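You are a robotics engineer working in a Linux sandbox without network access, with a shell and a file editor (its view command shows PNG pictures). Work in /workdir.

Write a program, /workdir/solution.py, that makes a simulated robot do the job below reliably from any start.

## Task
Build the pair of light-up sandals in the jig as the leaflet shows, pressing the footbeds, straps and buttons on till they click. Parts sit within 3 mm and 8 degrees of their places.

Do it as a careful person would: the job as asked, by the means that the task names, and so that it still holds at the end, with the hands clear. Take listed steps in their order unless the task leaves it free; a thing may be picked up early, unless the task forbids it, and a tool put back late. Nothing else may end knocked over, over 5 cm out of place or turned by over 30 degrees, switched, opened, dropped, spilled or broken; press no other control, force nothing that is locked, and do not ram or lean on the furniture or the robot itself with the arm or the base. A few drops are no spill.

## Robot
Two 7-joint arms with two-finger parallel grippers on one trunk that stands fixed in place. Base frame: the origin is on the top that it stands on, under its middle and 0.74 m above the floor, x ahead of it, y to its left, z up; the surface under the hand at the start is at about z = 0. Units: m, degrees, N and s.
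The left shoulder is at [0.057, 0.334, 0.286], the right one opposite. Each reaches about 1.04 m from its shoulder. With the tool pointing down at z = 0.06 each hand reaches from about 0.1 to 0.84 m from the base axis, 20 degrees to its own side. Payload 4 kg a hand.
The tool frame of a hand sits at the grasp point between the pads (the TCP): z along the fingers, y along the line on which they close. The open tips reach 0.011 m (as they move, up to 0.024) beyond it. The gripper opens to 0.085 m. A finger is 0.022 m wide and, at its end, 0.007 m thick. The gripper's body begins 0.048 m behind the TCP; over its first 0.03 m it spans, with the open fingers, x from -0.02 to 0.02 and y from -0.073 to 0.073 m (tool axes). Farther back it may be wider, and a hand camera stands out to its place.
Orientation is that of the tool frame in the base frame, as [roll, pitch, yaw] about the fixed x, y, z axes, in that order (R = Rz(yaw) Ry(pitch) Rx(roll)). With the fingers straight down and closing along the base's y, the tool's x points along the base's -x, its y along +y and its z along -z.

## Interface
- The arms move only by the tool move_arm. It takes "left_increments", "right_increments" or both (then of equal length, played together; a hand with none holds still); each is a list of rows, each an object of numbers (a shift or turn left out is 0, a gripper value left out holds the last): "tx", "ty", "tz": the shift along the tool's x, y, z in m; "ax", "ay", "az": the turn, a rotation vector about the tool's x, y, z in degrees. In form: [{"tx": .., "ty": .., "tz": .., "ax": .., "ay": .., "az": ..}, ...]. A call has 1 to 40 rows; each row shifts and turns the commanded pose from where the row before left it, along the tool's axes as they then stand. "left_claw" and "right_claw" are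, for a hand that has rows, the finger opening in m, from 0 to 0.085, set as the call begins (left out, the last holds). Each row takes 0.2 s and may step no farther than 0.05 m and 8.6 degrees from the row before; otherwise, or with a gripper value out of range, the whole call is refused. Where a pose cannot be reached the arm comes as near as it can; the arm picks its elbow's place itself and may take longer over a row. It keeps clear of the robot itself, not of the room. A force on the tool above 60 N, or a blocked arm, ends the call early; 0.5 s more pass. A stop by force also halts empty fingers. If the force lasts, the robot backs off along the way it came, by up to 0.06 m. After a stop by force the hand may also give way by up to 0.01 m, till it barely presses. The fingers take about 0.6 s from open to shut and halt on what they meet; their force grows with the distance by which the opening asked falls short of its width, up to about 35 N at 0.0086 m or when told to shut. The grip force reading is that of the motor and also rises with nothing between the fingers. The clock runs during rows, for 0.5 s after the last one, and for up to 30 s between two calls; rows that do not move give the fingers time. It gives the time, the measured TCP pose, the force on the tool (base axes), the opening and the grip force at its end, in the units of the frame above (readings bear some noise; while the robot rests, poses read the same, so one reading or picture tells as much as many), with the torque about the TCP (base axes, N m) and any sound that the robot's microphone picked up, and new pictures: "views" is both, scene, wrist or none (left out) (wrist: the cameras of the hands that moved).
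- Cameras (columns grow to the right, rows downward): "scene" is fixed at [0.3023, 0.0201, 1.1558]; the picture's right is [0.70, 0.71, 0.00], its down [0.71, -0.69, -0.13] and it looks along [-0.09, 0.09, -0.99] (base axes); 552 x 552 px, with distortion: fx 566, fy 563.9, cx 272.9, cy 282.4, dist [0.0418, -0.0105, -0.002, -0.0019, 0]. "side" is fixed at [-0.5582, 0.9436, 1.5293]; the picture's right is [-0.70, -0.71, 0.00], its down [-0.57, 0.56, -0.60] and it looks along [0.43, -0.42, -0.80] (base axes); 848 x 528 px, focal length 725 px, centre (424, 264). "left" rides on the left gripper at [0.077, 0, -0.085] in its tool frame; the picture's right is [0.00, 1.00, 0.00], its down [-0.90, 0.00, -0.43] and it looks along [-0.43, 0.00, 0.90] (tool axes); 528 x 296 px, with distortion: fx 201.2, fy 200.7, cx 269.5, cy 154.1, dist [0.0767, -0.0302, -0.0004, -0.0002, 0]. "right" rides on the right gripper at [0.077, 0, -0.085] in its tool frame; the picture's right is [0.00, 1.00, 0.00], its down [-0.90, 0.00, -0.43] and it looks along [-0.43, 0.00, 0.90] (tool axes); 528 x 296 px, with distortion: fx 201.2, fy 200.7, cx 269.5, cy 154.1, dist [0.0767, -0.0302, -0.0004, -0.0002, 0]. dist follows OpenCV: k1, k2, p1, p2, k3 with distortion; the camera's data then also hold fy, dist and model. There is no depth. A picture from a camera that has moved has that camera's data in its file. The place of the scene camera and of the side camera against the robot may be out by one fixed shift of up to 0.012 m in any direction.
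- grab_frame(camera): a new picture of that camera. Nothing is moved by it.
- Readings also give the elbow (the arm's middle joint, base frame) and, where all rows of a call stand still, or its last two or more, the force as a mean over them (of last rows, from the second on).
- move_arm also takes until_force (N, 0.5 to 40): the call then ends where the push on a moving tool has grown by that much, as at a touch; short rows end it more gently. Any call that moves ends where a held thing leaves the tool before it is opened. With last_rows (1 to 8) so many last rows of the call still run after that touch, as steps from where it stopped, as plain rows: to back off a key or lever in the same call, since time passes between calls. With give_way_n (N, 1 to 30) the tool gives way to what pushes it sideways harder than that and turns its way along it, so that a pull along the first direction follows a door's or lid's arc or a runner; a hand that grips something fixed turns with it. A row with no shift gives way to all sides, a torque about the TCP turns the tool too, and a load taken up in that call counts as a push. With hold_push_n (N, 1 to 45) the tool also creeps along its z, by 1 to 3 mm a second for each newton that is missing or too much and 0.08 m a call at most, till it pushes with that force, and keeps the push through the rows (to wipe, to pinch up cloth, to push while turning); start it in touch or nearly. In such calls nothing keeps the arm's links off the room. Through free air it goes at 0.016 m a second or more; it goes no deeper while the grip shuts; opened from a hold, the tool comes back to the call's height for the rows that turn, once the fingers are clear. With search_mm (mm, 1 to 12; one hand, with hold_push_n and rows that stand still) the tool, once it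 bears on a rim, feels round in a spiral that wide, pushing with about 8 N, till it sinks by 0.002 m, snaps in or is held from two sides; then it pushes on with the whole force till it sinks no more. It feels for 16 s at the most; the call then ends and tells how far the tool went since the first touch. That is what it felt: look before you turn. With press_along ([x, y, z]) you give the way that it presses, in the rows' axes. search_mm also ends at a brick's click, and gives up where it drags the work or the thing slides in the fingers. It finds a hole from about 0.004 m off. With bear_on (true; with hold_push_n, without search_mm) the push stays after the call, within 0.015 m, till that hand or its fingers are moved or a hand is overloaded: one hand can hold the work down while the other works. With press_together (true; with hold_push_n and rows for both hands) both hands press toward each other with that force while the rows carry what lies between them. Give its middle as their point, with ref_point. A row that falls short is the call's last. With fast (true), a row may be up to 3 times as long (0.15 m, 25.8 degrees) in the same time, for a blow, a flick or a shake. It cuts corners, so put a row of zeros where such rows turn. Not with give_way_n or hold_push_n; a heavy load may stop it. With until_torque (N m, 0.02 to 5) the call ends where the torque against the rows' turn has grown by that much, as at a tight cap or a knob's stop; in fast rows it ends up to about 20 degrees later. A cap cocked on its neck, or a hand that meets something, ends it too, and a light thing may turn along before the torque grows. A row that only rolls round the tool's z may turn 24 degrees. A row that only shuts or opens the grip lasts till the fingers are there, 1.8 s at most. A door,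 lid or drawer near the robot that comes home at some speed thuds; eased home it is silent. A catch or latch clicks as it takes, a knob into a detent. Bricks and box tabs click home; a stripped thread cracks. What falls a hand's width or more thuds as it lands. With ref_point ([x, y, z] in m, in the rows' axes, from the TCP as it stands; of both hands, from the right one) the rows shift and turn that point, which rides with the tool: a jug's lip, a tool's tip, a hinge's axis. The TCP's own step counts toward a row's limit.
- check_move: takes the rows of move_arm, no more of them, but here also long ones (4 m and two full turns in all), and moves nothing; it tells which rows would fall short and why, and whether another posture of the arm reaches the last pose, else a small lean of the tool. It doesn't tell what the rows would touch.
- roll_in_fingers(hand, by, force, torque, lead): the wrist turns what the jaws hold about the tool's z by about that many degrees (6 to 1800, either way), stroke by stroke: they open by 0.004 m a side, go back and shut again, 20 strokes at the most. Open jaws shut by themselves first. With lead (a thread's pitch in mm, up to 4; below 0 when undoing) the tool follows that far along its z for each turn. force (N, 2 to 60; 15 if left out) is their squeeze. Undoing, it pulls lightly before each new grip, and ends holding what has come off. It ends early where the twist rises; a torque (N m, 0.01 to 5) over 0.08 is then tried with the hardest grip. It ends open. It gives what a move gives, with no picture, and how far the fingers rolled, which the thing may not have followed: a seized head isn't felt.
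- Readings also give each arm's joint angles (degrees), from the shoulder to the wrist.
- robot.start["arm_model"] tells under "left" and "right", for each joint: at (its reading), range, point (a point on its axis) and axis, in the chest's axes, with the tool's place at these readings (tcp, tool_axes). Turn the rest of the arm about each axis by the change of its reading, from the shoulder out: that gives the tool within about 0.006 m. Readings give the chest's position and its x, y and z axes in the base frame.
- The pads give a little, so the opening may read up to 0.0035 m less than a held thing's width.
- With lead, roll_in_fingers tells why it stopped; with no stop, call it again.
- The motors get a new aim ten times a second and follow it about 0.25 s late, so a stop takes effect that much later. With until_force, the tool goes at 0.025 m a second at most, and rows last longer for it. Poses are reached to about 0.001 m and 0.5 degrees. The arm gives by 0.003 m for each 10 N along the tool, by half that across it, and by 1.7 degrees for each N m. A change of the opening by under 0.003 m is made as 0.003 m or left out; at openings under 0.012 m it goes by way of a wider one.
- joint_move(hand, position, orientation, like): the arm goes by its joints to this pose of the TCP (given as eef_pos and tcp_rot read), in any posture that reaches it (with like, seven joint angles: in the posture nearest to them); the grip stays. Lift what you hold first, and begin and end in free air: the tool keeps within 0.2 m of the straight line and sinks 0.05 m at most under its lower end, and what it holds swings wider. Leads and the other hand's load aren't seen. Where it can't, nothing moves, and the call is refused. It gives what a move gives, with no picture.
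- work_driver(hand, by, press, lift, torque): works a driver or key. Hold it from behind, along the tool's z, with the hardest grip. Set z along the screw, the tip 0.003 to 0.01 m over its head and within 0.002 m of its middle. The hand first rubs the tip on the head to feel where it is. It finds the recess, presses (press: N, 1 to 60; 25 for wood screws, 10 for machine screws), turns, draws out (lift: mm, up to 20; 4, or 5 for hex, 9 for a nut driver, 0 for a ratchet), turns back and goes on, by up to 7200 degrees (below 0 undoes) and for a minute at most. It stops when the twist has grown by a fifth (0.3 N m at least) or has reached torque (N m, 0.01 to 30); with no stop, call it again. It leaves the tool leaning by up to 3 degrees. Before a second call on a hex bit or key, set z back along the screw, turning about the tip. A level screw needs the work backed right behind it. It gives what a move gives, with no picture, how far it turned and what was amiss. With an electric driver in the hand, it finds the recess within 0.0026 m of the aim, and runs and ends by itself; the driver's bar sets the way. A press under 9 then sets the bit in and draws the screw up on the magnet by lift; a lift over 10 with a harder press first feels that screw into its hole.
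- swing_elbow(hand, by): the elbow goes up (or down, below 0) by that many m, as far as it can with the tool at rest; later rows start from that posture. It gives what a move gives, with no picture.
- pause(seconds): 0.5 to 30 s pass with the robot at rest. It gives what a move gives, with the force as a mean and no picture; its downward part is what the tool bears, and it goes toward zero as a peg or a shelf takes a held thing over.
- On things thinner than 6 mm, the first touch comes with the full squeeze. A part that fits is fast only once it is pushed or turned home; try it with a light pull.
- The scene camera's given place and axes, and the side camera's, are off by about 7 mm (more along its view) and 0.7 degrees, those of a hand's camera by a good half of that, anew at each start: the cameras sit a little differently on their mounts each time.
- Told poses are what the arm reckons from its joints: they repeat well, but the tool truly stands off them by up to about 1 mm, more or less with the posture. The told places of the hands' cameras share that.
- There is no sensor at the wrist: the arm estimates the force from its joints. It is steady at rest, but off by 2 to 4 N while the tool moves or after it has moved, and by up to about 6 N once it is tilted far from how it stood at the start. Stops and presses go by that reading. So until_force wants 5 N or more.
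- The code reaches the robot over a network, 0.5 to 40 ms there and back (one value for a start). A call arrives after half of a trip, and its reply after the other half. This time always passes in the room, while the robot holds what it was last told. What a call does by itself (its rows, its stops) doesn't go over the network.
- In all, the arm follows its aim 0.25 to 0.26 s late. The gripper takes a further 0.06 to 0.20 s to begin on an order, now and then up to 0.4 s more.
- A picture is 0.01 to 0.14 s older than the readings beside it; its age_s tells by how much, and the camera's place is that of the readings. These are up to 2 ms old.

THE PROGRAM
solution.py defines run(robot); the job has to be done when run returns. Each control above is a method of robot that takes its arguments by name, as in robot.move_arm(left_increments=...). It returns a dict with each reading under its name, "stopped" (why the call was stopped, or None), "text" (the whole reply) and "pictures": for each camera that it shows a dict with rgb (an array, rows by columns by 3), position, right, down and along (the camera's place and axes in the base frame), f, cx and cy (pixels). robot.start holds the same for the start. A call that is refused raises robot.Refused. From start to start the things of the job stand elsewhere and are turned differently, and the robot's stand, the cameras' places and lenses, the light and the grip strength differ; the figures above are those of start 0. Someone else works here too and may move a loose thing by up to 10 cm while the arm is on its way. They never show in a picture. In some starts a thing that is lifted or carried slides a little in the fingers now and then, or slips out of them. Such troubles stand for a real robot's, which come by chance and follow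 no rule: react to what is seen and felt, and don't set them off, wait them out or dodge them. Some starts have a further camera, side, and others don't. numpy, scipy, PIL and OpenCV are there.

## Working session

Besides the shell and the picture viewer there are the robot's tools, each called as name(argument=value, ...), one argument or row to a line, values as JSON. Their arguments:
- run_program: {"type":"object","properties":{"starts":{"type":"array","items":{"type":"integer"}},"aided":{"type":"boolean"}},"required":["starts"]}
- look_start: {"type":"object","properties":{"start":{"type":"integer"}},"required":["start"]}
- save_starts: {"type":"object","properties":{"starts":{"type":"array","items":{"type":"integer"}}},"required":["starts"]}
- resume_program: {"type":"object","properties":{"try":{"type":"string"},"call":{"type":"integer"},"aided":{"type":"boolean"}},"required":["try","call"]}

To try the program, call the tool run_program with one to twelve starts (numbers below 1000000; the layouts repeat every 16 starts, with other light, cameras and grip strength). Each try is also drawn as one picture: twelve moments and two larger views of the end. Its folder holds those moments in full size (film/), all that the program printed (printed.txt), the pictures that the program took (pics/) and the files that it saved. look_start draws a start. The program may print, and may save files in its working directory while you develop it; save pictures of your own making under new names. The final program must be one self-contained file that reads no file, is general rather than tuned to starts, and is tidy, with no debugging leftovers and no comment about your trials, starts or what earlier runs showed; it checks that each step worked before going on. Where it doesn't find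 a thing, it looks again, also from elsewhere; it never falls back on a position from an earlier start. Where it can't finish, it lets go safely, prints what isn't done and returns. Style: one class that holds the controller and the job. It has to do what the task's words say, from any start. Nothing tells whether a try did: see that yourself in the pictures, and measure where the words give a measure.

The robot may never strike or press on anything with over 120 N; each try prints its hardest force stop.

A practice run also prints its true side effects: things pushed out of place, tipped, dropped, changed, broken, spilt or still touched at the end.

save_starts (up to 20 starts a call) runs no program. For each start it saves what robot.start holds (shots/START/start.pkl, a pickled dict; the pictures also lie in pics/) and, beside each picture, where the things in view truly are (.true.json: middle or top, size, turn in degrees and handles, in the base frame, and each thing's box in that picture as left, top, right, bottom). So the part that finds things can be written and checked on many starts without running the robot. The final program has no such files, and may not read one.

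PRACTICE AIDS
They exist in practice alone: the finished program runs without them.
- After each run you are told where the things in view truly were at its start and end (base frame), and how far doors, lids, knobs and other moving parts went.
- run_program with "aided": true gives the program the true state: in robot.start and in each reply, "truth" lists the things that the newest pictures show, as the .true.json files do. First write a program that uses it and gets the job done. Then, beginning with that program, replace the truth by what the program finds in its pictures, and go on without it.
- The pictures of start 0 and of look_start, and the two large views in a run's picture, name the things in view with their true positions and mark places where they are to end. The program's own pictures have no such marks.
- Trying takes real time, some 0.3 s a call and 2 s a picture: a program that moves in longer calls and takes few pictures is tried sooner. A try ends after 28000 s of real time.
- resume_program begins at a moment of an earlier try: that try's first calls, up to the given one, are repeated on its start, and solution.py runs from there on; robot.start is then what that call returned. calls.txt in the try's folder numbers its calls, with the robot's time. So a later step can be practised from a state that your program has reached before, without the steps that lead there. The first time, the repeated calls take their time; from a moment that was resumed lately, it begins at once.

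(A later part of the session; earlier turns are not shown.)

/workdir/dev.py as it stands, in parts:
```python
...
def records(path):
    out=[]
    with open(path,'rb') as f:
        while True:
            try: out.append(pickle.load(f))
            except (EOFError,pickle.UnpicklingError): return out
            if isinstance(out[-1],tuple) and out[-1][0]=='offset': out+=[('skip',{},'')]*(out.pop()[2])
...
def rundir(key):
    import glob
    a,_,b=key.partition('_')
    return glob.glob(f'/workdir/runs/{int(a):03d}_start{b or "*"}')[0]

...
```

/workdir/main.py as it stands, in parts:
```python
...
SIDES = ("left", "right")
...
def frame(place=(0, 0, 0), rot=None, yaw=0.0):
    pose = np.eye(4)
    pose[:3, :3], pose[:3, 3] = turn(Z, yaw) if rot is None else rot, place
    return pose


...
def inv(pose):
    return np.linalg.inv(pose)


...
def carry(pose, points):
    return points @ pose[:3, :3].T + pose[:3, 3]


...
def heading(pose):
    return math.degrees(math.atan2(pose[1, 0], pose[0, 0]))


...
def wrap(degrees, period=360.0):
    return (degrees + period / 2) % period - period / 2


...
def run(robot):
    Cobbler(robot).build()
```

```bash
cd /workdir && cat runs/027_start107/printed.txt | cut -c1-150; ./py st.py 27_107 700 max=60 | cut -c1-160
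```

```text
[150 s] #41 left outsole for the left sandal: it isn't where it was
[170 s] #54 left outsole for the left sandal: it slipped out of the fingers
[397 s] #186 light module for the right sandal: it slipped out of the fingers
[545 s] #247 light module for the right sandal: it slipped out of the fingers
[784 s] #391 ball cushion for the left sandal: it slipped out of the fingers
[884 s] #454 ball cushion for the right sandal: it slipped out of the fingers
[1248 s] #717 toe strap for the left sandal: it doesn't go into its seat
[1408 s] #866 toe strap for the left sandal: it doesn't go into its seat
[1491 s] #901 toe strap for the left sandal: it has slid in the fingers
[2236 s] #1394 both sandals are built
refusals 0 real 2153
toe strap
717 NOTE it doesn't go into its seat
718 > set_aside
722 put_down l z59.9 w22.3 g 30.0 "row 9 (left hand): force; the commanded pose now lies on the row's li
723       TRUE toe strap [365 181  25] yaw 90 tilt 0
725 > search
739 STUDY [731, 734, 737, 739] [364. 182. 12.] 0.6 [365. 181. 25.] up [0. -0. 1.] yaw 90
739 > pick [364.9 180.8] 90 worth 1.0
744 fit look_closely q0.79 at [364.97 179.95 -0.] 90.0
748 grasp l z55.2 w16.5 g 15.7
751 fit see_load q0.66 at [364.71 179.11 111.41] 89.8
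751 > place
753 fit see_load q0.58 at [314.31 24.28 110.03] 89.7
753 fit see_seat q0.91 at [276.42 23.58 10.76] -90.2
756 fit see_load q0.62 at [315.12 24.95 37.03] 89.6
756 fit see_seat q0.98 at [276.03 22.87 10.63] -90.2
756 > enter home z 73.5
866 NOTE it doesn't go into its seat
867 > set_aside
871 put_down l z59.5 w22.3 g 30.0 "row 9 (left hand): force; the commanded pose now lies on the row's li
874 > search
887 STUDY [879, 882, 885, 887] [379. 186. 12.] 0.6 [365. 180. 25.] up [0. -0. 1.] yaw -90
887 > pick [364.8 180.3] -90 worth 1.0
892 fit look_closely q0.82 at [365.02 179.93 -0.] -90.0
896 grasp l z55.3 w16.5 g 14.5
899 fit see_load q0.67 at [365.1 179.11 113.02] -89.9
899 > place
901 fit see_load q0.53 at [314.51 25.57 109.91] -90.1
901 NOTE it has slid in the fingers
901 > set_aside
905 put_down l z62.7 w16.5 g 15.1 "row 8 (left hand): force; the commanded pose now lies on the row's li
906       TRUE toe strap [335 182  25] yaw 90 tilt 0
908 > search
921 STUDY [913, 916, 919, 921] [342. 182. 12.] 0.7 [335. 182. 25.] up [0. -0. 1.] yaw 90
921 > pick [335.1 182.3] 90 worth 1.0
926 fit look_closely q0.78 at [334.9 181.27 -0.] 90.0
930 grasp l z55.5 w16.5 g 15.5
933 fit see_load q0.62 at [334.59 181.22 112.12] 90.2
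933 > place
935 fit see_load q0.60 at [315.09 23.72 109.54] 90.1
935 fit see_seat q0.85 at [275.45 23.54 10.77] -89.2
938 fit see_load q0.87 at [314.68 24.07 36.97] 90.8
938 fit see_seat q0.96 at [275.36 22.95 10.63] -89.4
938 > enter home z 73.8
951 push l z74.0 w22.3 g 29.8 {'heard': 'snap'}
953       TRUE toe strap [315  24  44] yaw 90 tilt 0
```

```bash
cd /workdir && cat so.py; python3 so.py 27_107 596 640 | cut -c1-200; python3 so.py 27_107 748 775 | cut -c1-200;  python3 so.py 27_107 930 955 | cut -c1-200
```

```text
"""so.py run from to [regex] : compact log"""
import sys,glob,re
run=__import__("dev").rundir(sys.argv[1]); a,b=int(sys.argv[2]),int(sys.argv[3])
for l in open(run+'/out.txt'):
    n=int(l[:4])
    if a<=n<=b and (len(sys.argv)<5 or re.search(sys.argv[4],l)):
        t=re.sub(r'\s+',' ',l[18:]).replace('[ ','[').replace(' ]',']').strip()
        print(n,t[:170])
598 hover l z164.1 err [-0.1 0.01 -0.14] F [1.5, 1.1, -1.4] w29.9 g 0.0
600 pick l z89.1 err [-0.52 -0.37 -0.17] F [2.2, -0.2, -1.8] w29.9 g 0.0
601 fit look_closely q0.78 d [-0.96 0.05 0.] [-0. -0. 0.02] at [163.15 419.16 0.] 39.5
602 pick l z89.2 err [0.26 0.29 -0.07] F [2.2, -0.3, -1.7] w29.9 g 0.0
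603 pick l z54.6 err [-0.35 0.15 0.36] F [1.7, 2.6, -1.0] w29.9 g 0.0
604 grasp l z55.1 err [-0.15 0.35 0.86] F [1.7, 2.4, -1.6] w16.5 g 15.2
605 grasp l z55.1 err [-0.15 0.35 0.86] F [1.8, 2.4, -1.5] w16.5 g 15.3
606 pick l z64.2 err [-0.25 0.35 -0.04] F [0.8, 1.1, -2.7] w16.5 g 14.9
607 rise l z167.7 err [-0.35 0.05 0.81] F [0.4, 2.4, -3.0] w16.5 g 15.4
607 > set_aside
607 > travel left [340.05 216.09 165.1] yaw 45 lean 26
610 put_down l z79.6 err [0.25 0.21 -0.5] F [-0.8, 2.6, -2.1] w16.5 g 15.5
611 put_down l z54.9 err [0. 0. 0.] F [-0.5, 1.7, -1.7] w16.5 g 15.3 {'stopped': "stopped in row 11 (left hand): the force on the tool changed by as much as was asked; the co
612 put_down l z54.9 err [0. 0. 0.] F [-0.3, 1.6, -2.0] w24.1 g 0.1
613 let_go l z54.9 err [0. 0. 0.] F [-0.4, 1.7, -2.0] w29.9 g 0.0
614 rise l z132.2 err [0.21 0.26 0.12] F [0.7, 0.2, -3.3] w29.9 g 0.0
614 > pick [334.75 210.79] 45 worth 1.00
614 > travel left [334.75 210.79 164.94] yaw 45 lean 0
616 hover l z165.1 err [-0.05 0.41 0.16] F [0.6, 0.6, -1.1] w29.9 g 0.1
618 pick l z88.3 err [-0.48 -0.02 -0.14] F [0.3, 0.4, 1.0] w29.9 g 0.1
619 fit look_closely q0.82 d [-0.32 -0.2 -0.] [-0. 0. 0.03] at [335.49 211.15 -0.] 44.7
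620 pick l z88.6 err [-0.19 0.35 0.16] F [0.3, 0.5, 1.0] w29.9 g 0.1
621 pick l z55.3 err [-0.09 -0.15 0.36] F [0.1, -2.7, 0.3] w29.9 g 0.0
622 grasp l z55.6 err [-0.09 -0.25 0.66] F [-0.1, -2.7, 3.1] w16.5 g 15.8
623 grasp l z55.6 err [-0.09 -0.25 0.66] F [0.0, -2.7, 3.0] w16.5 g 16.0
624 pick l z65.0 err [0.31 0.65 0.06] F [-0.9, -1.2, -2.0] w16.5 g 16.6
625 rise l z168.3 err [-0.19 0.35 0.66] F [1.0, 0.4, -0.4] w16.5 g 16.5
626 fit see_load q0.65 d [-0.25 0.01 0.02] [-0. 0.02 0.] at [335.43 211.36 112.72] 45.0
626 > place
626 > travel left [314.79 24.08 165.58] yaw 90 lean 0
628 fit see_load q0.55 d [0.87 -0.01 -0.01] [0. 0.03 -0.18] at [314.99 25.17 110.11] 90.1
628 fit see_seat q0.90 d [0.68 0.2 -0.08] [0.01 0. -0.15] at [275.59 23.28 10.76] -90.0
629 align l z113.9 err [0.01 0.3 -0.36] F [0.7, -0.6, -0.3] w20.0 g 24.2
630 align l z92.3 err [0.21 0.4 0.04] F [0.3, -0.3, 1.0] w22.3 g 29.9
631 fit see_load q0.67 d [-0. -0. -0.02] [0. 0. -0.02] at [315.2 23.57 36.9] 90.0
631 fit see_seat q0.96 d [0.65 0.15 -0.16] [0.01 0. -0.14] at [275.74 22.63 10.6] -90.1
631 > enter home z 73.9
632 enter l z87.0 err [0.28 0.65 -0.32] F [-0.2, -0.5, 0.8] w22.3 g 29.7
633 sink l z85.8 err [0.14 0.32 0.22] F [-0.5, -0.6, 1.6] w22.3 g 29.8
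634 sink l z83.8 err [0.63 0.18 -0.05] F [-1.0, -0.5, 2.2] w22.3 g 29.9
635 sink l z82.1 err [0.01 -0.12 -0.02] F [0.0, -0.4, 2.0] w22.3 g 29.7
636 sink l z80.5 err [-0.24 -0.04 0.12] F [0.6, -0.3, 2.4] w22.3 g 29.8
637 sink l z80.2 err [0.01 0.13 1.55] F [0.5, -0.4, 5.0] w22.3 g 29.7
638 sink l z80.1 err [0.16 0.01 3.18] F [-0.3, 0.1, 9.4] w22.3 g 29.9
639 enter l z80.8 err [0.06 0.11 -0.12] F [1.1, -0.8, 1.7] w22.3 g 29.6
640 enter l z87.7 err [-0.32 0.35 0.39] F [2.0, -2.3, -0.2] w22.3 g 30.0
748 grasp l z55.2 err [-0.37 0.25 0.26] F [0.6, 1.2, -1.3] w16.5 g 15.7
749 pick l z65.4 err [0.13 -0.25 0.46] F [-0.5, 1.2, -3.1] w16.5 g 15.7
750 rise l z166.6 err [-0.17 -0.35 0.23] F [0.0, 2.0, -2.8] w16.5 g 15.2
751 fit see_load q0.66 d [-0.24 -0.01 0.01] [0. 0.05 -0.07] at [364.71 179.11 111.41] 89.8
751 > place
751 > travel left [314.78 24.52 165.19] yaw 90 lean 0
753 fit see_load q0.58 d [0.07 -0. 0.02] [-0. 0.02 -0.05] at [314.31 24.28 110.03] 89.7
753 fit see_seat q0.91 d [0.38 1.03 -0.08] [0. 0. -0.43] at [276.42 23.58 10.76] -90.2
754 align l z113.0 err [-0.41 0.54 -0.83] F [1.4, -0.4, -0.1] w19.1 g 19.7
755 align l z92.0 err [-0.51 0.34 0.17] F [-0.3, 1.6, -0.6] w22.3 g 30.5
756 fit see_load q0.62 d [1.17 0. -0.02] [0. -0.04 -0.06] at [315.12 24.95 37.03] 89.6
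756 fit see_seat q0.98 d [0.7 -0.38 -0.13] [0.01 0. 0.01] at [276.03 22.87 10.63] -90.2
756 > enter home z 73.5
757 enter l z87.4 err [-0.11 -0.14 0.48] F [-0.9, 1.5, -1.3] w22.3 g 29.8
758 sink l z85.5 err [-0.19 -0.01 0.07] F [-0.1, 0.9, -1.5] w22.3 g 29.5
759 sink l z84.4 err [-0.28 -0.17 0.45] F [0.3, 0.4, -1.0] w22.3 g 29.8
760 sink l z81.9 err [-0.26 -0.15 -0.56] F [-0.6, 0.1, -0.8] w22.3 g 29.4
761 sink l z80.7 err [-0.37 -0.28 -0.28] F [-0.2, -0.4, -1.0] w22.3 g 30.1
762 sink l z80.0 err [-0.15 -0.46 0.51] F [-0.1, 0.0, 0.2] w22.3 g 29.7
763 sink l z79.9 err [-0.04 -0.6 1.89] F [-0.6, 0.7, 3.9] w22.3 g 30.2
764 sink l z79.9 err [0.08 -0.74 3.38] F [-0.4, -0.1, 5.8] w22.3 g 29.6
765 enter l z80.0 err [-0.42 0.16 -0.52] F [0.2, -0.9, -0.4] w22.3 g 29.9
766 enter l z87.2 err [-0.71 0.26 0.28] F [0.4, -0.2, -2.6] w22.3 g 29.9
767 sink l z85.0 err [-0.25 0.12 -0.19] F [0.8, -0.7, -1.7] w22.3 g 29.5
768 sink l z83.6 err [-0.26 -0.1 0.15] F [0.7, -0.4, -1.3] w22.3 g 30.2
769 sink l z82.2 err [0.08 -0.55 0.48] F [0.7, 0.5, -1.4] w22.3 g 30.0
770 sink l z80.4 err [-0.19 0.13 0.41] F [0.7, -0.1, -2.2] w22.3 g 29.6
771 sink l z79.9 err [-0.26 0.1 1.65] F [0.6, 0.2, 2.0] w22.3 g 29.7
772 sink l z79.9 err [-0.03 -0.2 3.38] F [0.1, 0.7, 4.7] w22.3 g 29.5
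773 enter l z80.5 err [0.07 0. -0.02] F [0.6, -0.6, -2.6] w22.3 g 29.8
774 enter l z86.9 err [-0.61 0.46 -0.02] F [0.1, 0.8, -2.5] w22.3 g 29.7
775 sink l z86.4 err [-0.48 0.44 1.21] F [-0.9, 2.3, -0.2] w22.3 g 29.5
930 grasp l z55.5 err [0.4 -0.37 0.56] F [-1.0, 1.5, 0.0] w16.5 g 15.5
931 pick l z65.3 err [0.2 -0.37 0.36] F [-1.2, 1.6, -1.5] w16.5 g 15.9
932 rise l z167.6 err [-0.3 -0.07 0.64] F [-0.5, -0.1, -1.6] w16.5 g 15.4
933 fit see_load q0.62 d [-0.35 0.01 0.02] [0. 0.03 0.15] at [334.59 181.22 112.12] 90.2
933 > place
933 > travel left [314.79 24.04 165.48] yaw 90 lean 0
935 fit see_load q0.60 d [0.21 0. 0.02] [-0. -0.03 -0.02] at [315.09 23.72 109.54] 90.1
935 fit see_seat q0.85 d [0.41 0.06 -0.07] [0.01 0. 0.56] at [275.45 23.54 10.77] -89.2
936 align l z114.1 err [-0.05 0.07 -0.04] F [-0.6, 0.8, -0.2] w19.1 g 21.1
937 align l z92.2 err [-0.05 -0.03 0.06] F [0.4, 1.6, -0.9] w22.3 g 29.8
938 fit see_load q0.87 d [-0.05 0.01 0.02] [0. 0.03 0.19] at [314.68 24.07 36.97] 90.8
938 fit see_seat q0.96 d [0.59 -0.1 -0.14] [0.01 0. -0.14] at [275.36 22.95 10.63] -89.4
938 > enter home z 73.8
939 enter l z87.1 err [0.15 0.55 -0.07] F [1.5, 0.7, 0.4] w22.3 g 29.9
940 sink l z85.0 err [-0.77 0.28 -0.44] F [1.1, 1.1, 0.8] w22.3 g 29.5
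941 sink l z83.8 err [-0.6 -0.15 0.1] F [1.0, 1.3, -0.1] w22.3 g 29.6
942 sink l z81.7 err [-0.49 -0.32 -0.27] F [0.8, 1.4, 1.0] w22.3 g 29.7
943 sink l z81.1 err [0.14 -0.23 0.86] F [-0.7, 1.4, 2.3] w22.3 g 30.2
944 sink l z79.4 err [0.32 -0.16 0.9] F [0.3, 0.0, 2.0] w22.3 g 29.6
945 sink l z77.2 err [-0.31 -0.53 0.43] F [2.2, 0.6, 0.9] w22.3 g 30.1
946 push l z75.7 err [0.09 -0.23 0.93] F [1.5, 1.5, 3.0] w22.3 g 29.7
947 push l z75.6 err [-0.01 -0.13 2.83] F [1.5, 0.7, 5.0] w22.3 g 29.6
948 push l z75.5 err [0.19 -0.33 4.73] F [0.0, 2.5, 9.8] w22.3 g 29.6
949 push l z75.4 err [0.29 -0.33 6.63] F [-0.2, 2.3, 14.0] w22.3 g 30.0
950 push l z75.3 err [0.49 -0.53 8.53] F [-0.7, 3.1, 18.3] w22.3 g 30.5
951 push l z74.0 err [0.29 -1.03 9.23] F [-1.1, 3.8, 20.9] w22.3 g 29.8 {'heard': 'snap'}
952 push l z74.1 err [0.19 -0.93 0.6] F [1.7, 0.3, 3.0] w22.3 g 29.9
953 let_go l z73.7 err [-0.11 -0.03 0.2] F [1.0, 2.1, -0.5] w29.6 g 0.0
954 rise l z133.9 err [-0.19 -0.49 0.84] F [0.2, -0.8, -1.0] w29.6 g 0.0
954 > install ==== right toe strap
955 let_go l z133.5 err [-0.29 -0.29 0.44] F [0.2, -0.9, -0.9] w29.6 g 0.1
955 > pick [382.22 -422.64] 115 worth 0.59
955 > travel right [382.22 -422.64 164.94] yaw -65 lean 0
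955 > travel left [445.1 330. 660.] yaw -0 lean 50
```

```bash
cd /workdir && cat fv.py; ./py fv.py 27_107 626 628 631 751 753 756 935 938
```

```text
"""fv.py run call [call...] : overlays of the fits made at these calls"""
import sys,glob,pickle,cv2,types,numpy as np,dev,tools,main
from main import *
run=dev.rundir(sys.argv[1]); F=dev.records(run+'/fits.pkl'); c=Cobbler.__new__(Cobbler); ims=[]
opts=[a for a in sys.argv[2:] if '=' in a]; o=dict(a.split('=') for a in opts)
L=dev.records(run+'/log.pkl')
for n in [int(a) for a in sys.argv[2:] if '=' not in a]:
    fs=[f for f in F if f['n']==n]; rgb=L[n][2]['pictures'][L[n][1]['camera']]['rgb'].astype(np.float32)
    if not fs: ims.append(cv2.resize(rgb.astype(np.uint8),None,fx=1.5,fy=1.5)); continue
    v=dict(fs[0]['view'],rgb=rgb); sc=float(o.get('s',1.5)); half=(396/sc,222/sc)
    things=[] if 'raw' in o else [(f['model'],f['pose']) for f in fs]
    im=dev.overlay(c,v,things,centre=None if sc==1.5 else fs[int(o.get('c',0))*(len(fs)>1)]['pose'][:3,3],half=half,scale=sc,others=[*v['hiders'],*fs[-1]['others']])
    cv2.putText(im,f"{n} "+' '.join(f"{f['who']} {f['q']:.2f}" for f in fs),(5,15),0,0.5,(255,255,0)); ims.append(im[:444,:792])
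tools.save('a',tools.grid(ims,min(2,len(ims))))
```

View /workdir/tmp/a.png

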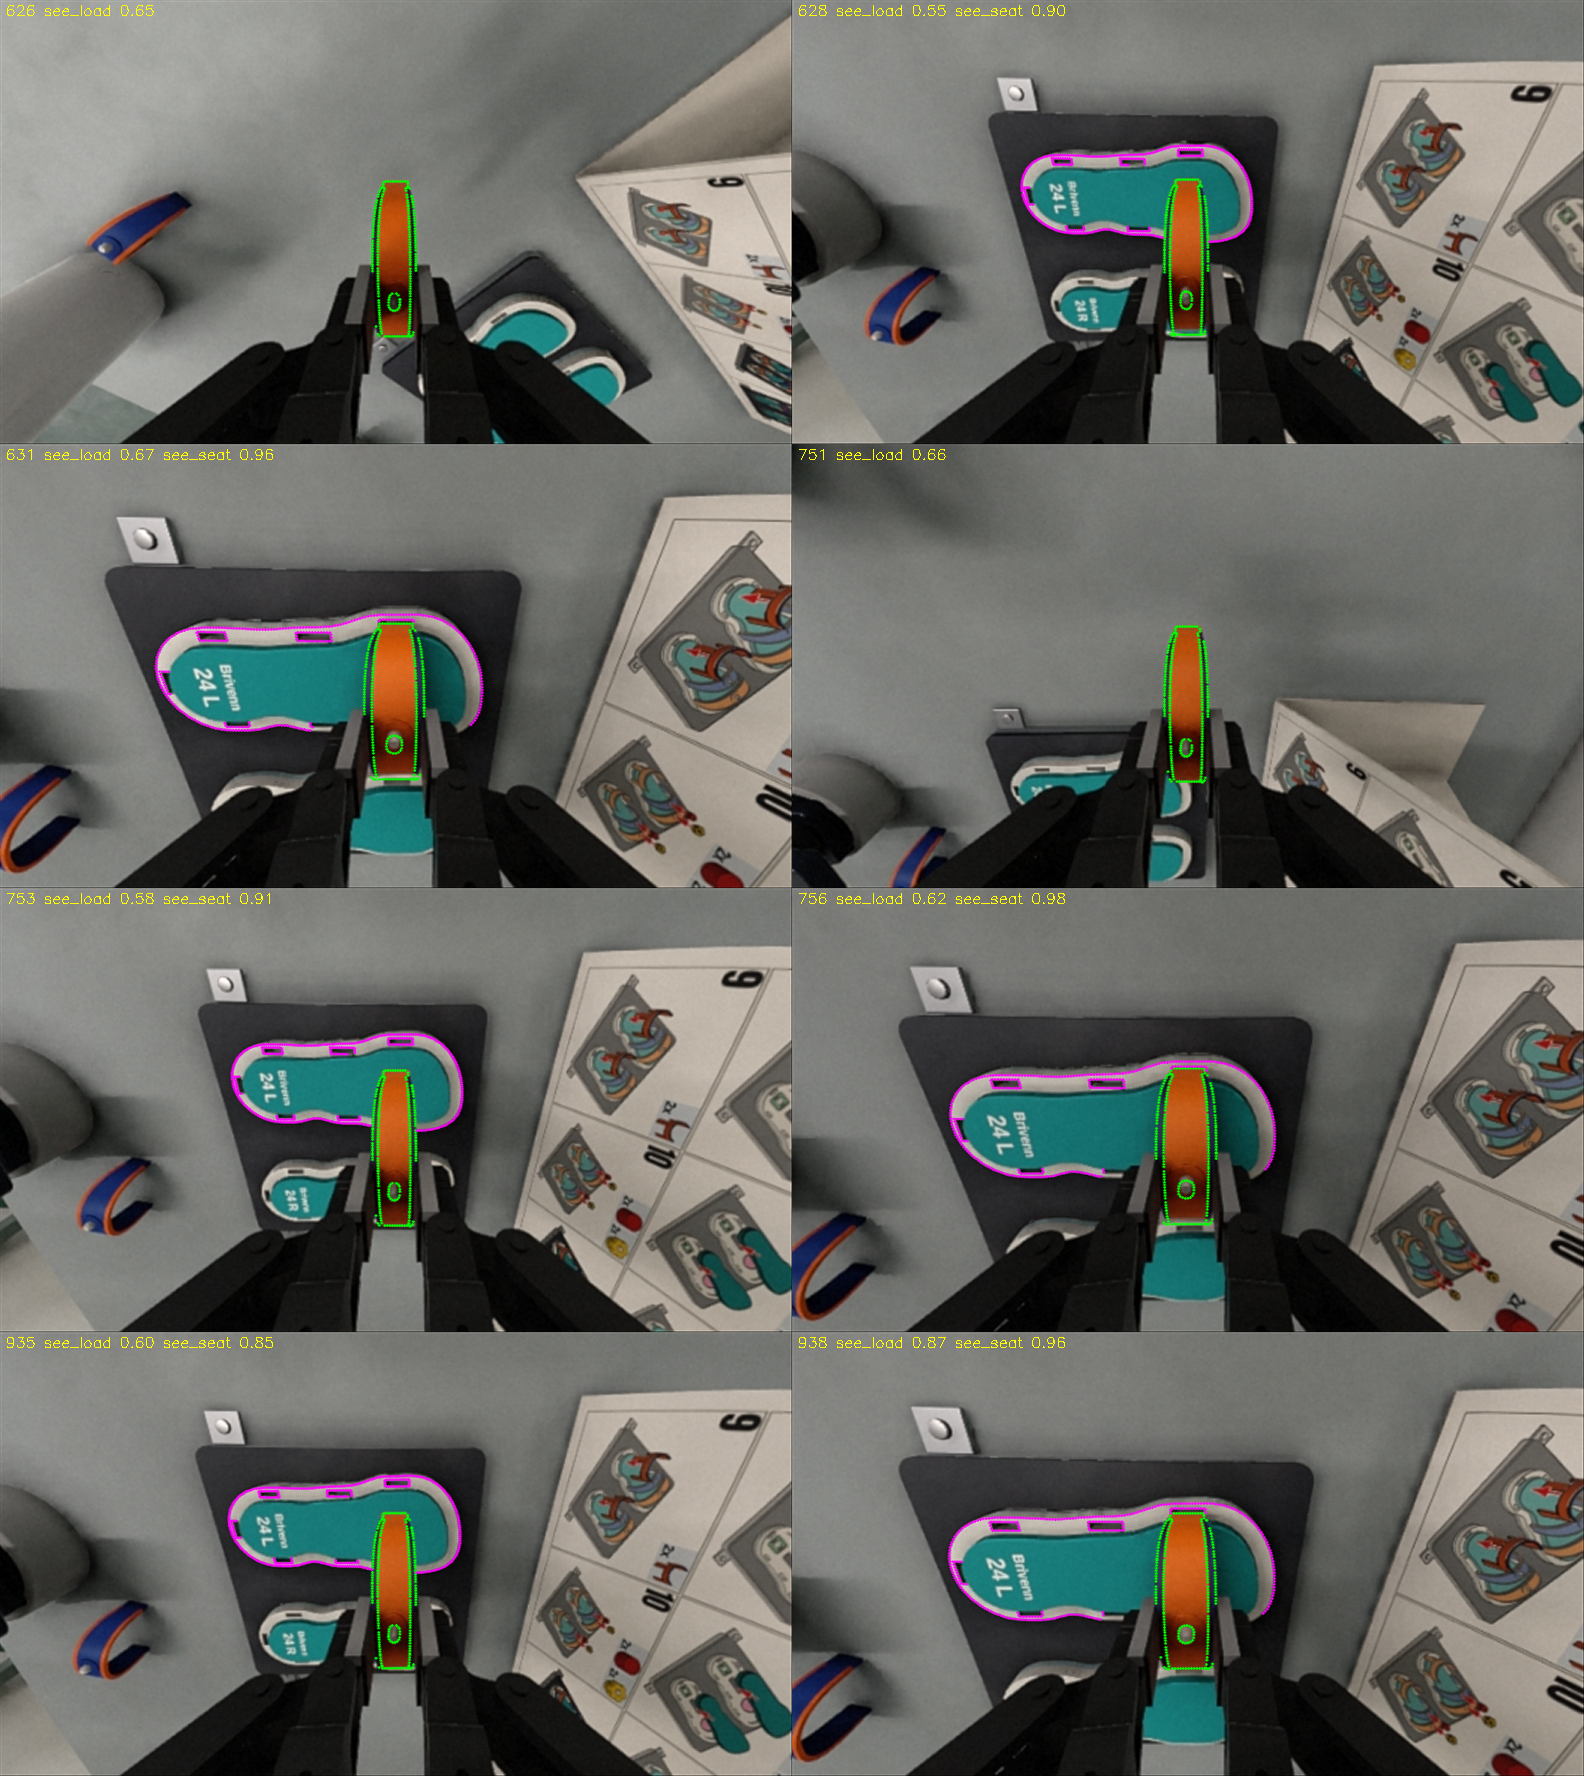

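```bash
cd /workdir && cat > tmp/inhand.py <<'E'
"""inhand.py run... : true place of held parts in the tool frame at each picture, when it changes"""
import sys,dev,main,numpy as np
from main import *
for key in sys.argv[1:]:
    L=dev.records(dev.rundir(key)+'/log.pkl'); last=None; prev=None; out_=[]
    for i,(nm,kw,out) in enumerate(L):
        if isinstance(out,str): continue
        if 'left_eef_pos' in out:
            last=out
            if max(out['left_finger_force'],out['right_finger_force'])<1.5: prev=None
        if nm!='grab_frame' or kw['camera'] not in SIDES: continue
        h=kw['camera']
        if last[h+'_finger_force']<3 or last[h+'_gripper_width']<0.002: continue
        T=frame(last[h+'_eef_pos'],Rotation.from_euler('xyz',last[h+'_tcp_rot'],degrees=True).as_matrix())
        ts=[(np.linalg.norm(carry(inv(T),np.array(t['centre']))),k,t) for k,t in enumerate(out.get('truth') or [])]
        if not ts: continue
        d,_,t=min(ts)
        if d>0.045: continue
        p=carry(inv(T),np.array(t['centre']))*1e3; tilt=np.degrees(np.arccos(-T[2,2].clip(-1,1)))
        cur=(t['name'],p,t['tilt'],wrap(t['yaw']-heading(T),90),tilt)
        if prev and prev[0]==cur[0] and abs(prev[4]-tilt)<2 and (abs(prev[1]-p).max()>1.6 or abs(prev[2]-cur[2])>1.5 or abs(wrap(prev[3]-cur[3],90))>2 and 'button' not in cur[0]):
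            print(key,i,cur[0],'was',prev[1].round(1),'d',(p-prev[1]).round(1),'tilt',prev[2],cur[2],'yaw %.0f %.0f'%(prev[3],cur[3]))
        prev=cur
E
./py tmp/inhand.py $(for s in 96 97 98 99 101 103 105 107 108 109 110 111; do echo 27_$s; done)
```

```text
27_96 637 heel strap was [-10.2  -0.6  24.5] d [-0.7  0.6 -2. ] tilt 0 0 yaw 0 -0
27_97 634 toe strap was [ 1.4 -0.1 30.6] d [-0.5  0.2  4.7] tilt 1 1 yaw -0 -0
27_101 644 heel strap was [10.4  0.4 24.7] d [ 0.1 -0.4 -2.4] tilt 1 1 yaw -0 -0
27_107 628 toe strap was [ 0.9  0.  31.3] d [-0.2 -0.   4.4] tilt 0 1 yaw 0 -0
27_107 756 toe strap was [ 0.4  0.7 30.2] d [ 0.5 -0.8  4.8] tilt 1 0 yaw 0 0
27_107 901 toe strap was [ 0.3 -0.1 30.3] d [0.7 0.6 4.9] tilt 0 0 yaw 0 0
27_107 903 toe strap was [ 1.   0.5 35.2] d [ 1.5 -0.2  0.7] tilt 0 3 yaw 0 0
27_107 1136 heel strap was [-9.   0.4 24.5] d [ 0.2 -0.4 -2.2] tilt 0 1 yaw -0 0
27_108 629 heel strap was [-9.4 -0.4 24. ] d [-0.7  0.5 -2.2] tilt 0 1 yaw -0 -0
27_109 883 heel strap was [11.3 -0.5 23.9] d [-0.7 -0.3 -1.9] tilt 1 1 yaw -0 -0
27_110 751 heel strap was [-9.8  0.3 24.7] d [0.7 0.1 1. ] tilt 0 3 yaw -0 0
27_110 754 heel strap was [-9.1  0.4 25.7] d [-0.9  0.2 -2.5] tilt 3 1 yaw 0 0
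27_111 851 toe strap was [-0.4  0.2 30.8] d [ 0.5 -0.5  3.7] tilt 0 0 yaw 0 0
27_111 1201 heel strap was [-9.6  0.8 24.8] d [-0.5 -0.9 -2.6] tilt 0 1 yaw 1 1
```

```bash
cd /workdir && for s in 97 98 109 111; do echo == $s; cat runs/027_start$s/printed.txt | cut -c1-150; done; ./py st.py 27_97 250 420 max=60 | cut -c1-160
```

```text
== 97
[463 s] #244 arch shank for the left sandal: it slipped out of the fingers
[590 s] #299 arch shank for the left sandal: the fingers didn't get hold of it
[829 s] #408 arch shank for the right sandal: no hand can get at it
[846 s] #416 arch shank for the right sandal: it isn't where it was
[1188 s] #634 toe strap for the left sandal: it has slid in the fingers
[1312 s] #698 toe strap for the right sandal: the fingers didn't get hold of it
[1797 s] #937 heel strap for the right sandal: it isn't where it was
[2111 s] #1145 both sandals are built
refusals 0 real 1958
== 98
[195 s] #59 left outsole for the left sandal: it slipped out of the fingers
[987 s] #545 toe strap for the right sandal: it isn't where it was
[2361 s] #1213 both sandals are built
refusals 0 real 2164
== 109
[286 s] #139 light module for the left sandal: it slipped out of the fingers
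[425 s] #196 light module for the left sandal: it slipped out of the fingers
[734 s] #299 light module for the left sandal: it slipped out of the fingers
[804 s] #321 light module for the left sandal: it isn't where it was
[988 s] #441 arch shank for the right sandal: no hand can get at it
[1216 s] #600 right footbed for the right sandal: it has slid in the fingers
[1502 s] #801 heel strap for the left sandal: it slipped out of the fingers
[1735 s] #906 heel strap for the right sandal: it isn't where it was
[2009 s] #1091 both sandals are built
refusals 3 real 1774
== 111
[288 s] #98 right outsole for the right sandal: it isn't where it was
[490 s] #221 light module for the right sandal: it slipped out of the fingers
[670 s] #313 arch shank for the left sandal: it slipped out of the fingers
[810 s] #391 arch shank for the right sandal: the fingers didn't get hold of it
[989 s] #465 arch shank for the right sandal: the fingers didn't get hold of it
[1070 s] #496 arch shank for the right sandal: it slipped out of the fingers
[1270 s] #585 arch shank for the right sandal: the fingers didn't get hold of it
[1793 s] #954 toe strap for the left sandal: it doesn't go into its seat
[1966 s] #1042 toe strap for the right sandal: it has slid in the fingers
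[2392 s] #1323 flower button for the left sandal: it has slid in the fingers
[2539 s] #1404 both sandals are built
gave up
refusals 2 real 2343
arch shank
259 STUDY [250, 253, 256, 259] [290. 153. 12.] 0.5 [291. 153. 33.] up [1. -0. 0.] yaw -53
259 > pick [292.2 148.9] -53 worth 2.0
265 grasp l z53.6 w37.5 g 34.7
267 > set_aside
272 put_down l z23.2 w37.5 g 35.1 "row 11 (left hand): force; the commanded pose now lies on the row's l
273       TRUE arch shank [ 397 -139    6] yaw 0 tilt 54
275 > search
289 STUDY [281, 284, 286, 289] [398. -138. 12.] 0.8 [398. -139. 4.] up [-0. -0. 1.] yaw 179
289 > pick [397.6 -139.0] 179 worth 1.0
295 fit look_closely q0.84 at [397.02 -141.41 -0.] 179.4
299 grasp l z30.2 w8.7 g 37.0
299 NOTE the fingers didn't get hold of it
300       TRUE arch shank [ 396 -140    6] yaw 89 tilt 90
301 > search
315 STUDY [306, 309, 312, 315] [397. -138. 12.] 0.7 [396. -139. 5.] up [-0.5 0.0 0.8] yaw 1
315 > pick [393.9 -139.4] 1 worth 2.0
321 grasp l z24.7 w37.5 g 35.5
323 > set_aside
327 put_down l z25.0 w37.5 g 35.8 "row 11 (left hand): force; the commanded pose now lies on the row's l
328       TRUE arch shank [ 397 -139    6] yaw 134 tilt 90
330 > search
344 STUDY [335, 338, 341, 344] [397. -141. 12.] 0.7 [396. -139. 6.] up [-1. -0. 0.] yaw 26
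344 > pick [393.2 -141.7] 26 worth 2.0
351 grasp l z24.5 w37.5 g 36.7
353 > set_aside
358 put_down l z21.8 w37.5 g 36.7 "row 11 (left hand): force; the commanded pose now lies on the row's l
359       TRUE arch shank [ 392 -139    4] yaw -180 tilt 180
361 > search
376 STUDY [367, 370, 373, 376] [391. -140. 12.] 0.8 [392. -139. 6.] up [-0.1 0.0 0.9] yaw 0
376 > pick [392.3 -139.2] 0 worth 1.0
382 fit look_closely q0.81 at [392.4 -137.65 -0.] 0.4
386 grasp l z28.2 w12.0 g 36.9
389 fit see_load q0.73 at [392.2 -137.51 111.98] 0.5
389 > place
391 fit see_load q0.73 at [264.87 123.65 110.17] 89.9
391 fit see_seat q0.90 at [275.47 122.92 10.56] -90.3
394 fit see_seat q0.94 at [275.31 122.72 10.5] -90.2
394 > enter home z 43.7
400       TRUE arch shank [266 123  19] yaw -90 tilt 180
401 > press_from_above
408 > pick [166.7 -403.9] 130 worth 0.0
408 NOTE no hand can get at it
409 > pick [173.4 -354.0] 176 worth 0.2
414 fit look_closely q0.35 at [178.61 -349.35 -0.] 177.4
416 fit look_again q0.44 at [179. -349.71 -0.] 177.1
416 NOTE it isn't where it was
417 > pick [166.7 -404.1] 132 worth 0.1
```

```bash
cd /workdir && cat tmp/crop.py; grep -n "look_closely" runs/027_start97/out.txt | sed -n 5,12p | cut -c1-170; grep -n "==== " runs/027_start97/out.txt | head -8
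```

```text
"""crop.py RUN zoom half  call:x,y,z ... : zoomed crops around room points (mm)"""
import sys,dev,main,numpy as np,types,cv2,tools,glob,pickle
from main import *
run=sys.argv[1]; zoom=float(sys.argv[2]); half=int(sys.argv[3]); d=dev.rundir(run); L=dev.records(d+'/log.pkl')
c=dev.offline(run,sorted(int(f.split('_')[-1][:-4]) for f in glob.glob(d+'/state_*'))[0]); ims=[]
for a in sys.argv[4:]:
    n,p=a.split(':'); n=int(n); p=np.array(p.split(','),float)/1000
    while L[n][0]!='grab_frame': n+=1
    k=n
    while isinstance(L[k][2],str) or 'left_eef_pos' not in L[k][2]: k-=1
    c.reading=L[k][2]; cam=L[n][1]['camera']; v=c.as_view(cam,L[n][2]['pictures'][cam])
    im=dev.overlay(c,v,[],centre=p,half=half,scale=zoom); cv2.putText(im,str(n),(3,12),0,0.45,(255,255,0)); ims.append(im)
tools.save('a',tools.grid(ims,min(len(ims),int(1300//ims[0].shape[1]))))
158: 151  318.1 r 271      fit look_closely q0.40 d [-0.06 -0.64 -0.  ] [ 0.   -0.   -0.97] at [ 394.92 -110.03   -0.  ] -138.3
196: 185  370.4 r 315      fit look_closely q0.97 d [ 0.04 -0.17 -0.  ] [ 0.    0.   -0.03] at [ 265.94 -424.62   -0.  ] 152.3
214: 204  404.1 r 350      fit look_closely q0.75 d [ 0.26 -0.36 -0.  ] [ 0.   -0.    0.28] at [ 336.58 -109.53   -0.  ] 134.9
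250: 235  448.0 r 398      fit look_closely q0.87 d [-0.07  1.17 -0.  ] [-0.    0.   -0.32] at [246.78 574.73  -0.  ] 69.4
299: 295  584.8 r 520      fit look_closely q0.84 d [ 0.19  1.11 -0.  ] [-0.    0.   -1.03] at [ 397.02 -141.41   -0.  ] 179.4
367: 382  795.5 r 694      fit look_closely q0.81 d [ 0.18  0.12 -0.  ] [-0.    0.    0.08] at [ 392.4  -137.65   -0.  ] 0.4
406: 414  844.0 r 748      fit look_closely q0.35 d [ 1.13 -0.43 -0.  ] [-0.   -0.    0.59] at [ 178.61 -349.35   -0.  ] 177.4
417: 426  863.7 r 765      fit look_closely q0.72 d [ 0.35  0.73 -0.  ] [-0.   -0.   -0.15] at [ 166.19 -404.97   -0.  ] 131.2
28:  28  137.5 r 104  > install ==== left left outsole
71:  66  186.6 r 141  > install ==== right right outsole
131: 120  260.4 r 227  > install ==== left light module
190: 179  357.6 r 303  > install ==== right light module
244: 229  435.0 r 386  > install ==== left arch shank
397: 407  828.0 r 734  > install ==== right arch shank
465: 469  927.1 r 829  > install ==== left ball cushion
520: 522 1017.3 r 909  > install ==== right ball cushion
```

```bash
cd /workdir && ./py tmp/crop.py 27_97 5 60 235:246.8,574.7,4 295:397,-141,4 382:392.4,-137.6,4 426:166,-405,4 367:392,-139,4 370:392,-139,4; cp tmp/a.png tmp/b.png; ./py tmp/crop.py 27_97 6 50 281:397,-139,4 284:397,-139,4 286:397,-139,4 289:397,-139,4 373:392,-139,4 376:392,-139,4
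```

```text
(no output)
```

View /workdir/tmp/b.png

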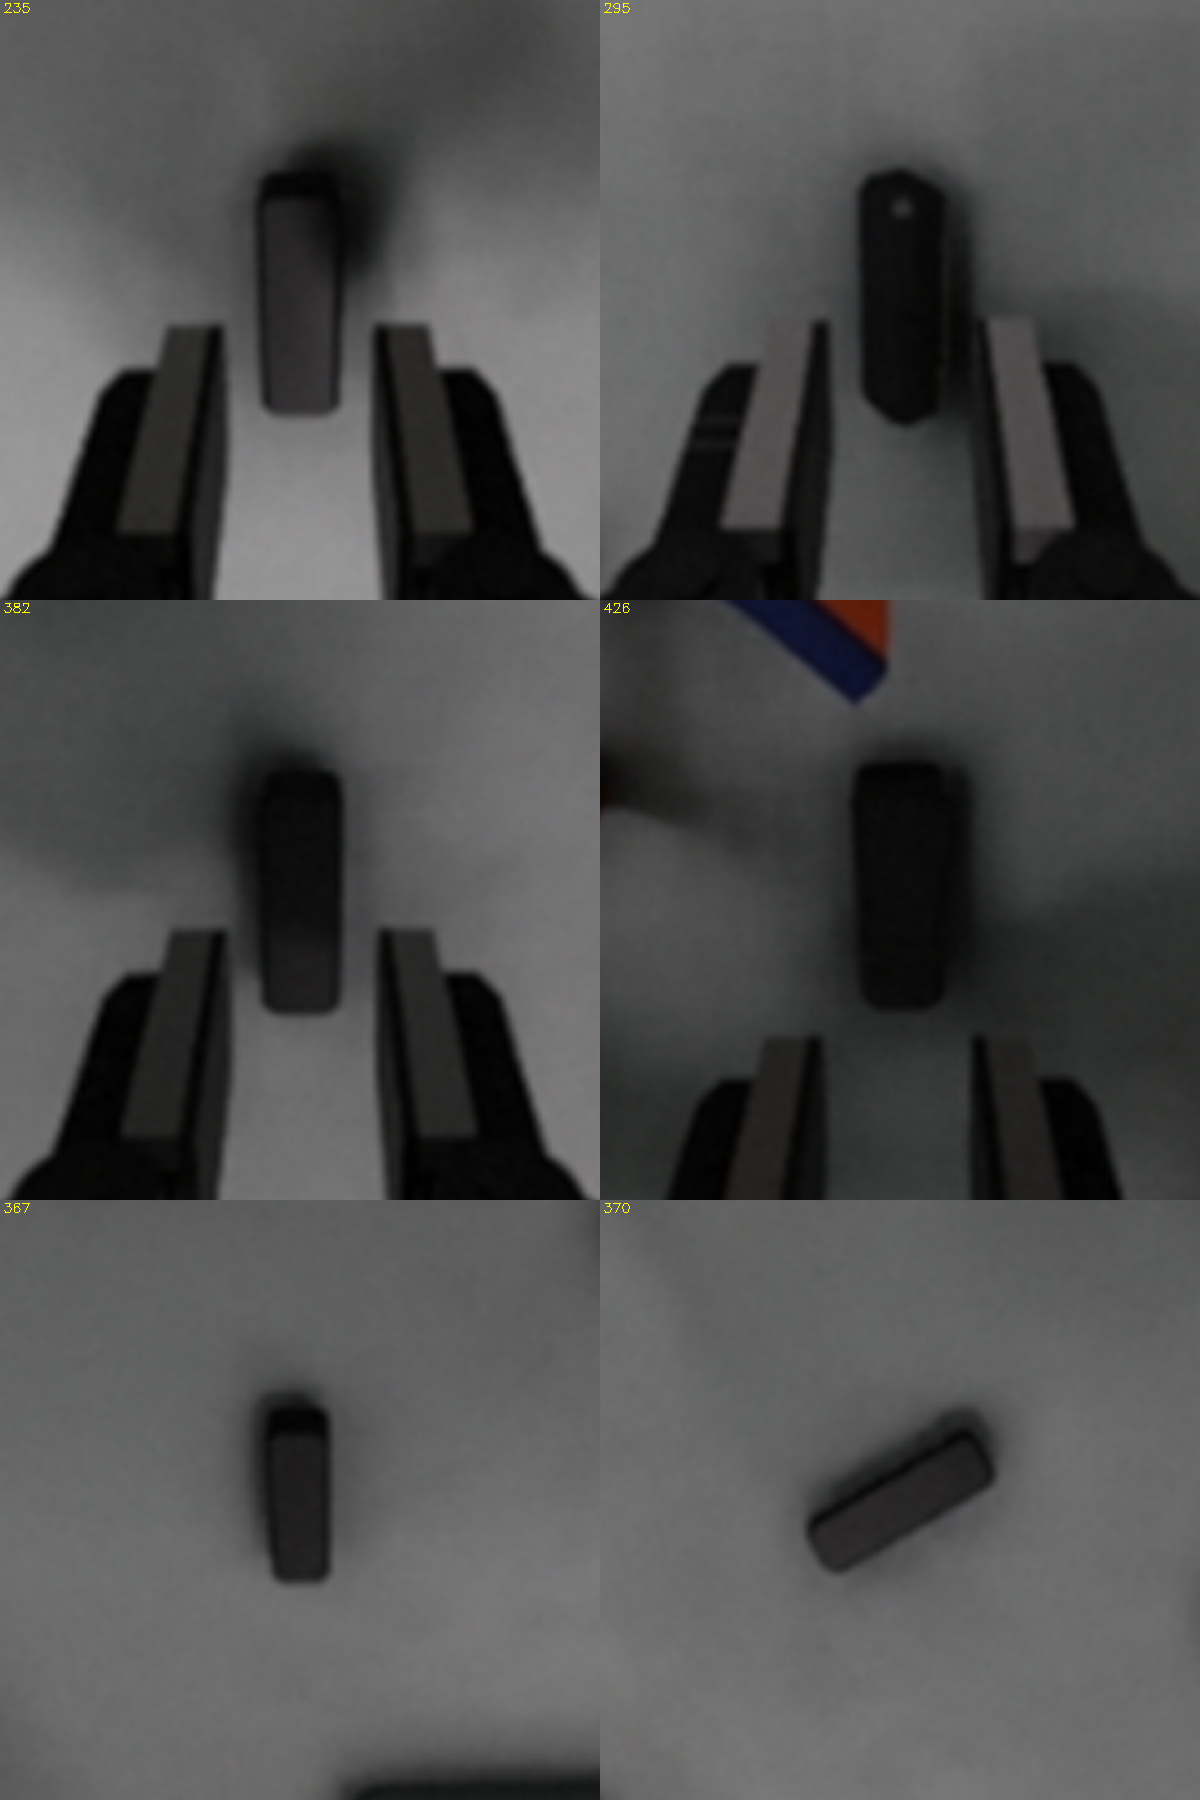

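```bash
cd /workdir && grep "==== " runs/027_start98/out.txt | awk '{printf "%s@%s %s %s %s; ", $1,$2,$(NF-2),$(NF-1),$NF}'; echo; ./py st.py 27_98 30 max=50 | cut -c1-130
```

```text
41@162.6 left left outsole; 157@419.2 right right outsole; 195@470.6 left light module; 248@558.6 right light module; 279@599.0 left arch shank; 310@643.3 right arch shank; 341@687.9 left ball cushion; 392@771.6 right ball cushion; 424@816.0 left left footbed; 454@854.2 right right footbed; 504@935.1 left toe strap; 538@974.2 right toe strap; 919@1954.4 left instep strap; 953@1999.3 right instep strap; 987@2046.3 left heel strap; 1020@2089.6 right heel strap; 1056@2136.1 left round button; 1103@2207.9 right round button; 1132@2247.4 left flower button; 1181@2319.4 right flower button; Traceback (most recent call last):
  File "/workdir/st.py", line 16, in <module>
    L=dev.records(d+'/log.pkl'); seen=[]; last=None; pat=o.get('name',name.replace('left ','').replace('right ',''))
                                                                      ^^^^^^^^^^^^
AttributeError: 'NoneType' object has no attribute 'replace'
```

```bash
cd /workdir && ./py st.py 27_98 538 max=110 show='NOTE|> pick|> place|set_aside|STUDY|> search|> enter' | cut -c1-110
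```

```text
toe strap
539 > pick [351.2 -253.3] -6 worth 0.2
545 NOTE it isn't where it was
546 > search+++
565 STUDY [557, 560, 563, 565] [352. -286. 12.] 0.6 [344. -283. 11.] up [-0. 1. 0.0] yaw -6
565 > pick [347.0 -259.1] -6 worth 2.0
571 grasp r z26.8 w2.3 g 31.2
573 > set_aside
578 put_down r z22.3 w2.3 g 30.7 "row 10 (right hand): force; the commanded pose now lies on the row's l
579       TRUE toe strap [ 336 -221   10] yaw -1 tilt 85
581 > search
594 STUDY [586, 589, 592, 594] [345. -218. 12.] 0.5 [336. -221. 11.] up [-0. 1. 0.0] yaw -1
594 > pick [336.6 -196.4] -1 worth 2.0
601 grasp r z27.5 w2.3 g 30.2
603 > set_aside
608 put_down r z22.2 w2.3 g 30.1 "row 11 (right hand): force; the commanded pose now lies on the row's l
611 > search
623 STUDY [616, 618, 621, 623] [346. -224. 12.] 0.5 [336. -218. 11.] up [-0. 1. 0.0] yaw -1
623 > pick [336.8 -194.0] -1 worth 2.0
630 grasp r z27.3 w2.9 g 30.4
632 > set_aside
637 put_down r z22.4 w2.9 g 30.7 "row 11 (right hand): force; the commanded pose now lies on the row's l
640 > search
656 STUDY [648, 651, 654, 656] [340. -226. 12.] 0.6 [336. -221. 11.] up [0. 1. 0.0] yaw -1
656 > pick [336.2 -196.5] -1 worth 2.0
662 grasp r z27.1 w2.9 g 31.0
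664 > set_aside
669 put_down r z22.4 w2.9 g 30.6 "row 11 (right hand): force; the commanded pose now lies on the row's l
672 > search
684 STUDY [677, 679, 682, 684] [342. -235. 12.] 0.5 [336. -219. 11.] up [-0. 0.9 0.1] yaw -2
684 > pick [336.5 -194.4] -2 worth 2.0
692 grasp r z20.7 w60.1 g 4.8
694 > set_aside
699 put_down r z22.9 w60.1 g 5.2 "row 11 (right hand): force; the commanded pose now lies on the row's l
700       TRUE toe strap [ 336 -217   10] yaw 0 tilt 85
702 > search
717 STUDY [709, 712, 715, 717] [326. -215. 12.] 0.6 [336. -216. 11.] up [-0. 1. 0.0] yaw -0
717 > pick [336.0 -192.2] -0 worth 2.0
724 grasp r z20.4 w62.4 g 4.9
726 > set_aside
731 put_down r z23.3 w61.9 g 3.3 "row 11 (right hand): force; the commanded pose now lies on the row's l
732       TRUE toe strap [ 336 -214   10] yaw 0 tilt 85
734 > search
747 STUDY [739, 742, 745, 747] [365. -209. 12.] 0.6 [336. -214. 11.] up [-0. 1. 0.0] yaw -0
747 > pick [335.9 -189.7] -0 worth 2.0
754 grasp r z20.3 w62.4 g 4.9
756 > set_aside
761 put_down r z22.6 w61.9 g 3.4 "row 11 (right hand): force; the commanded pose now lies on the row's l
764 > search
775 STUDY [769, 771, 773, 775] [327. -222. 12.] 0.5 [336. -221. 11.] up [0. 1. 0.0] yaw -0
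775 > pick [335.9 -197.2] -0 worth 2.0
782 grasp r z27.6 w2.9 g 30.0
784 > set_aside
789 put_down r z22.4 w2.9 g 30.8 "row 11 (right hand): force; the commanded pose now lies on the row's l
792 > search
807 STUDY [799, 802, 805, 807] [350. -218. 12.] 0.6 [336. -218. 11.] up [-0. 1. 0.0] yaw -2
807 > pick [337. -193.8] -2 worth 2.0
815 grasp l z21.0 w61.9 g 5.1
817 > set_aside
822 put_down l z23.3 w61.6 g 3.4 "row 11 (left hand): force; the commanded pose now lies on the row's li
823       TRUE toe strap [ 352 -170   10] yaw 90 tilt 85
825 > search
839 STUDY [831, 834, 837, 839] [353. -176. 12.] 0.5 [352. -169. 11.] up [-0. 1. 0.0] yaw 91
839 > pick [327.6 -169.5] 91 worth 2.0
845 grasp r z20.3 w61.9 g 4.9
847 > set_aside
852 put_down r z23.8 w61.6 g 4.5 "row 11 (right hand): force; the commanded pose now lies on the row's l
853       TRUE toe strap [ 336 -192   10] yaw 0 tilt 85
855 > search
868 STUDY [860, 863, 866, 868] [331. -196. 12.] 0.5 [336. -191. 11.] up [-0. 1. 0.0] yaw 0
868 > pick [335.4 -166.9] 0 worth 2.0
875 grasp r z21.3 w62.4 g 6.7
877 > set_aside
882 put_down r z23.0 w61.6 g 4.3 "row 11 (right hand): force; the commanded pose now lies on the row's l
883       TRUE toe strap [ 306 -140   25] yaw -135 tilt 0
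885 > pick [306.8 -140.6] -135 worth 1.0
895 grasp r z55.5 w16.4 g 15.4
898 > place
903 > enter home z 73.4
916 push r z74.1 w22.4 g 35.9 {'heard': 'snap'}
918       TRUE toe strap [315  17  44] yaw -89 tilt 0
```

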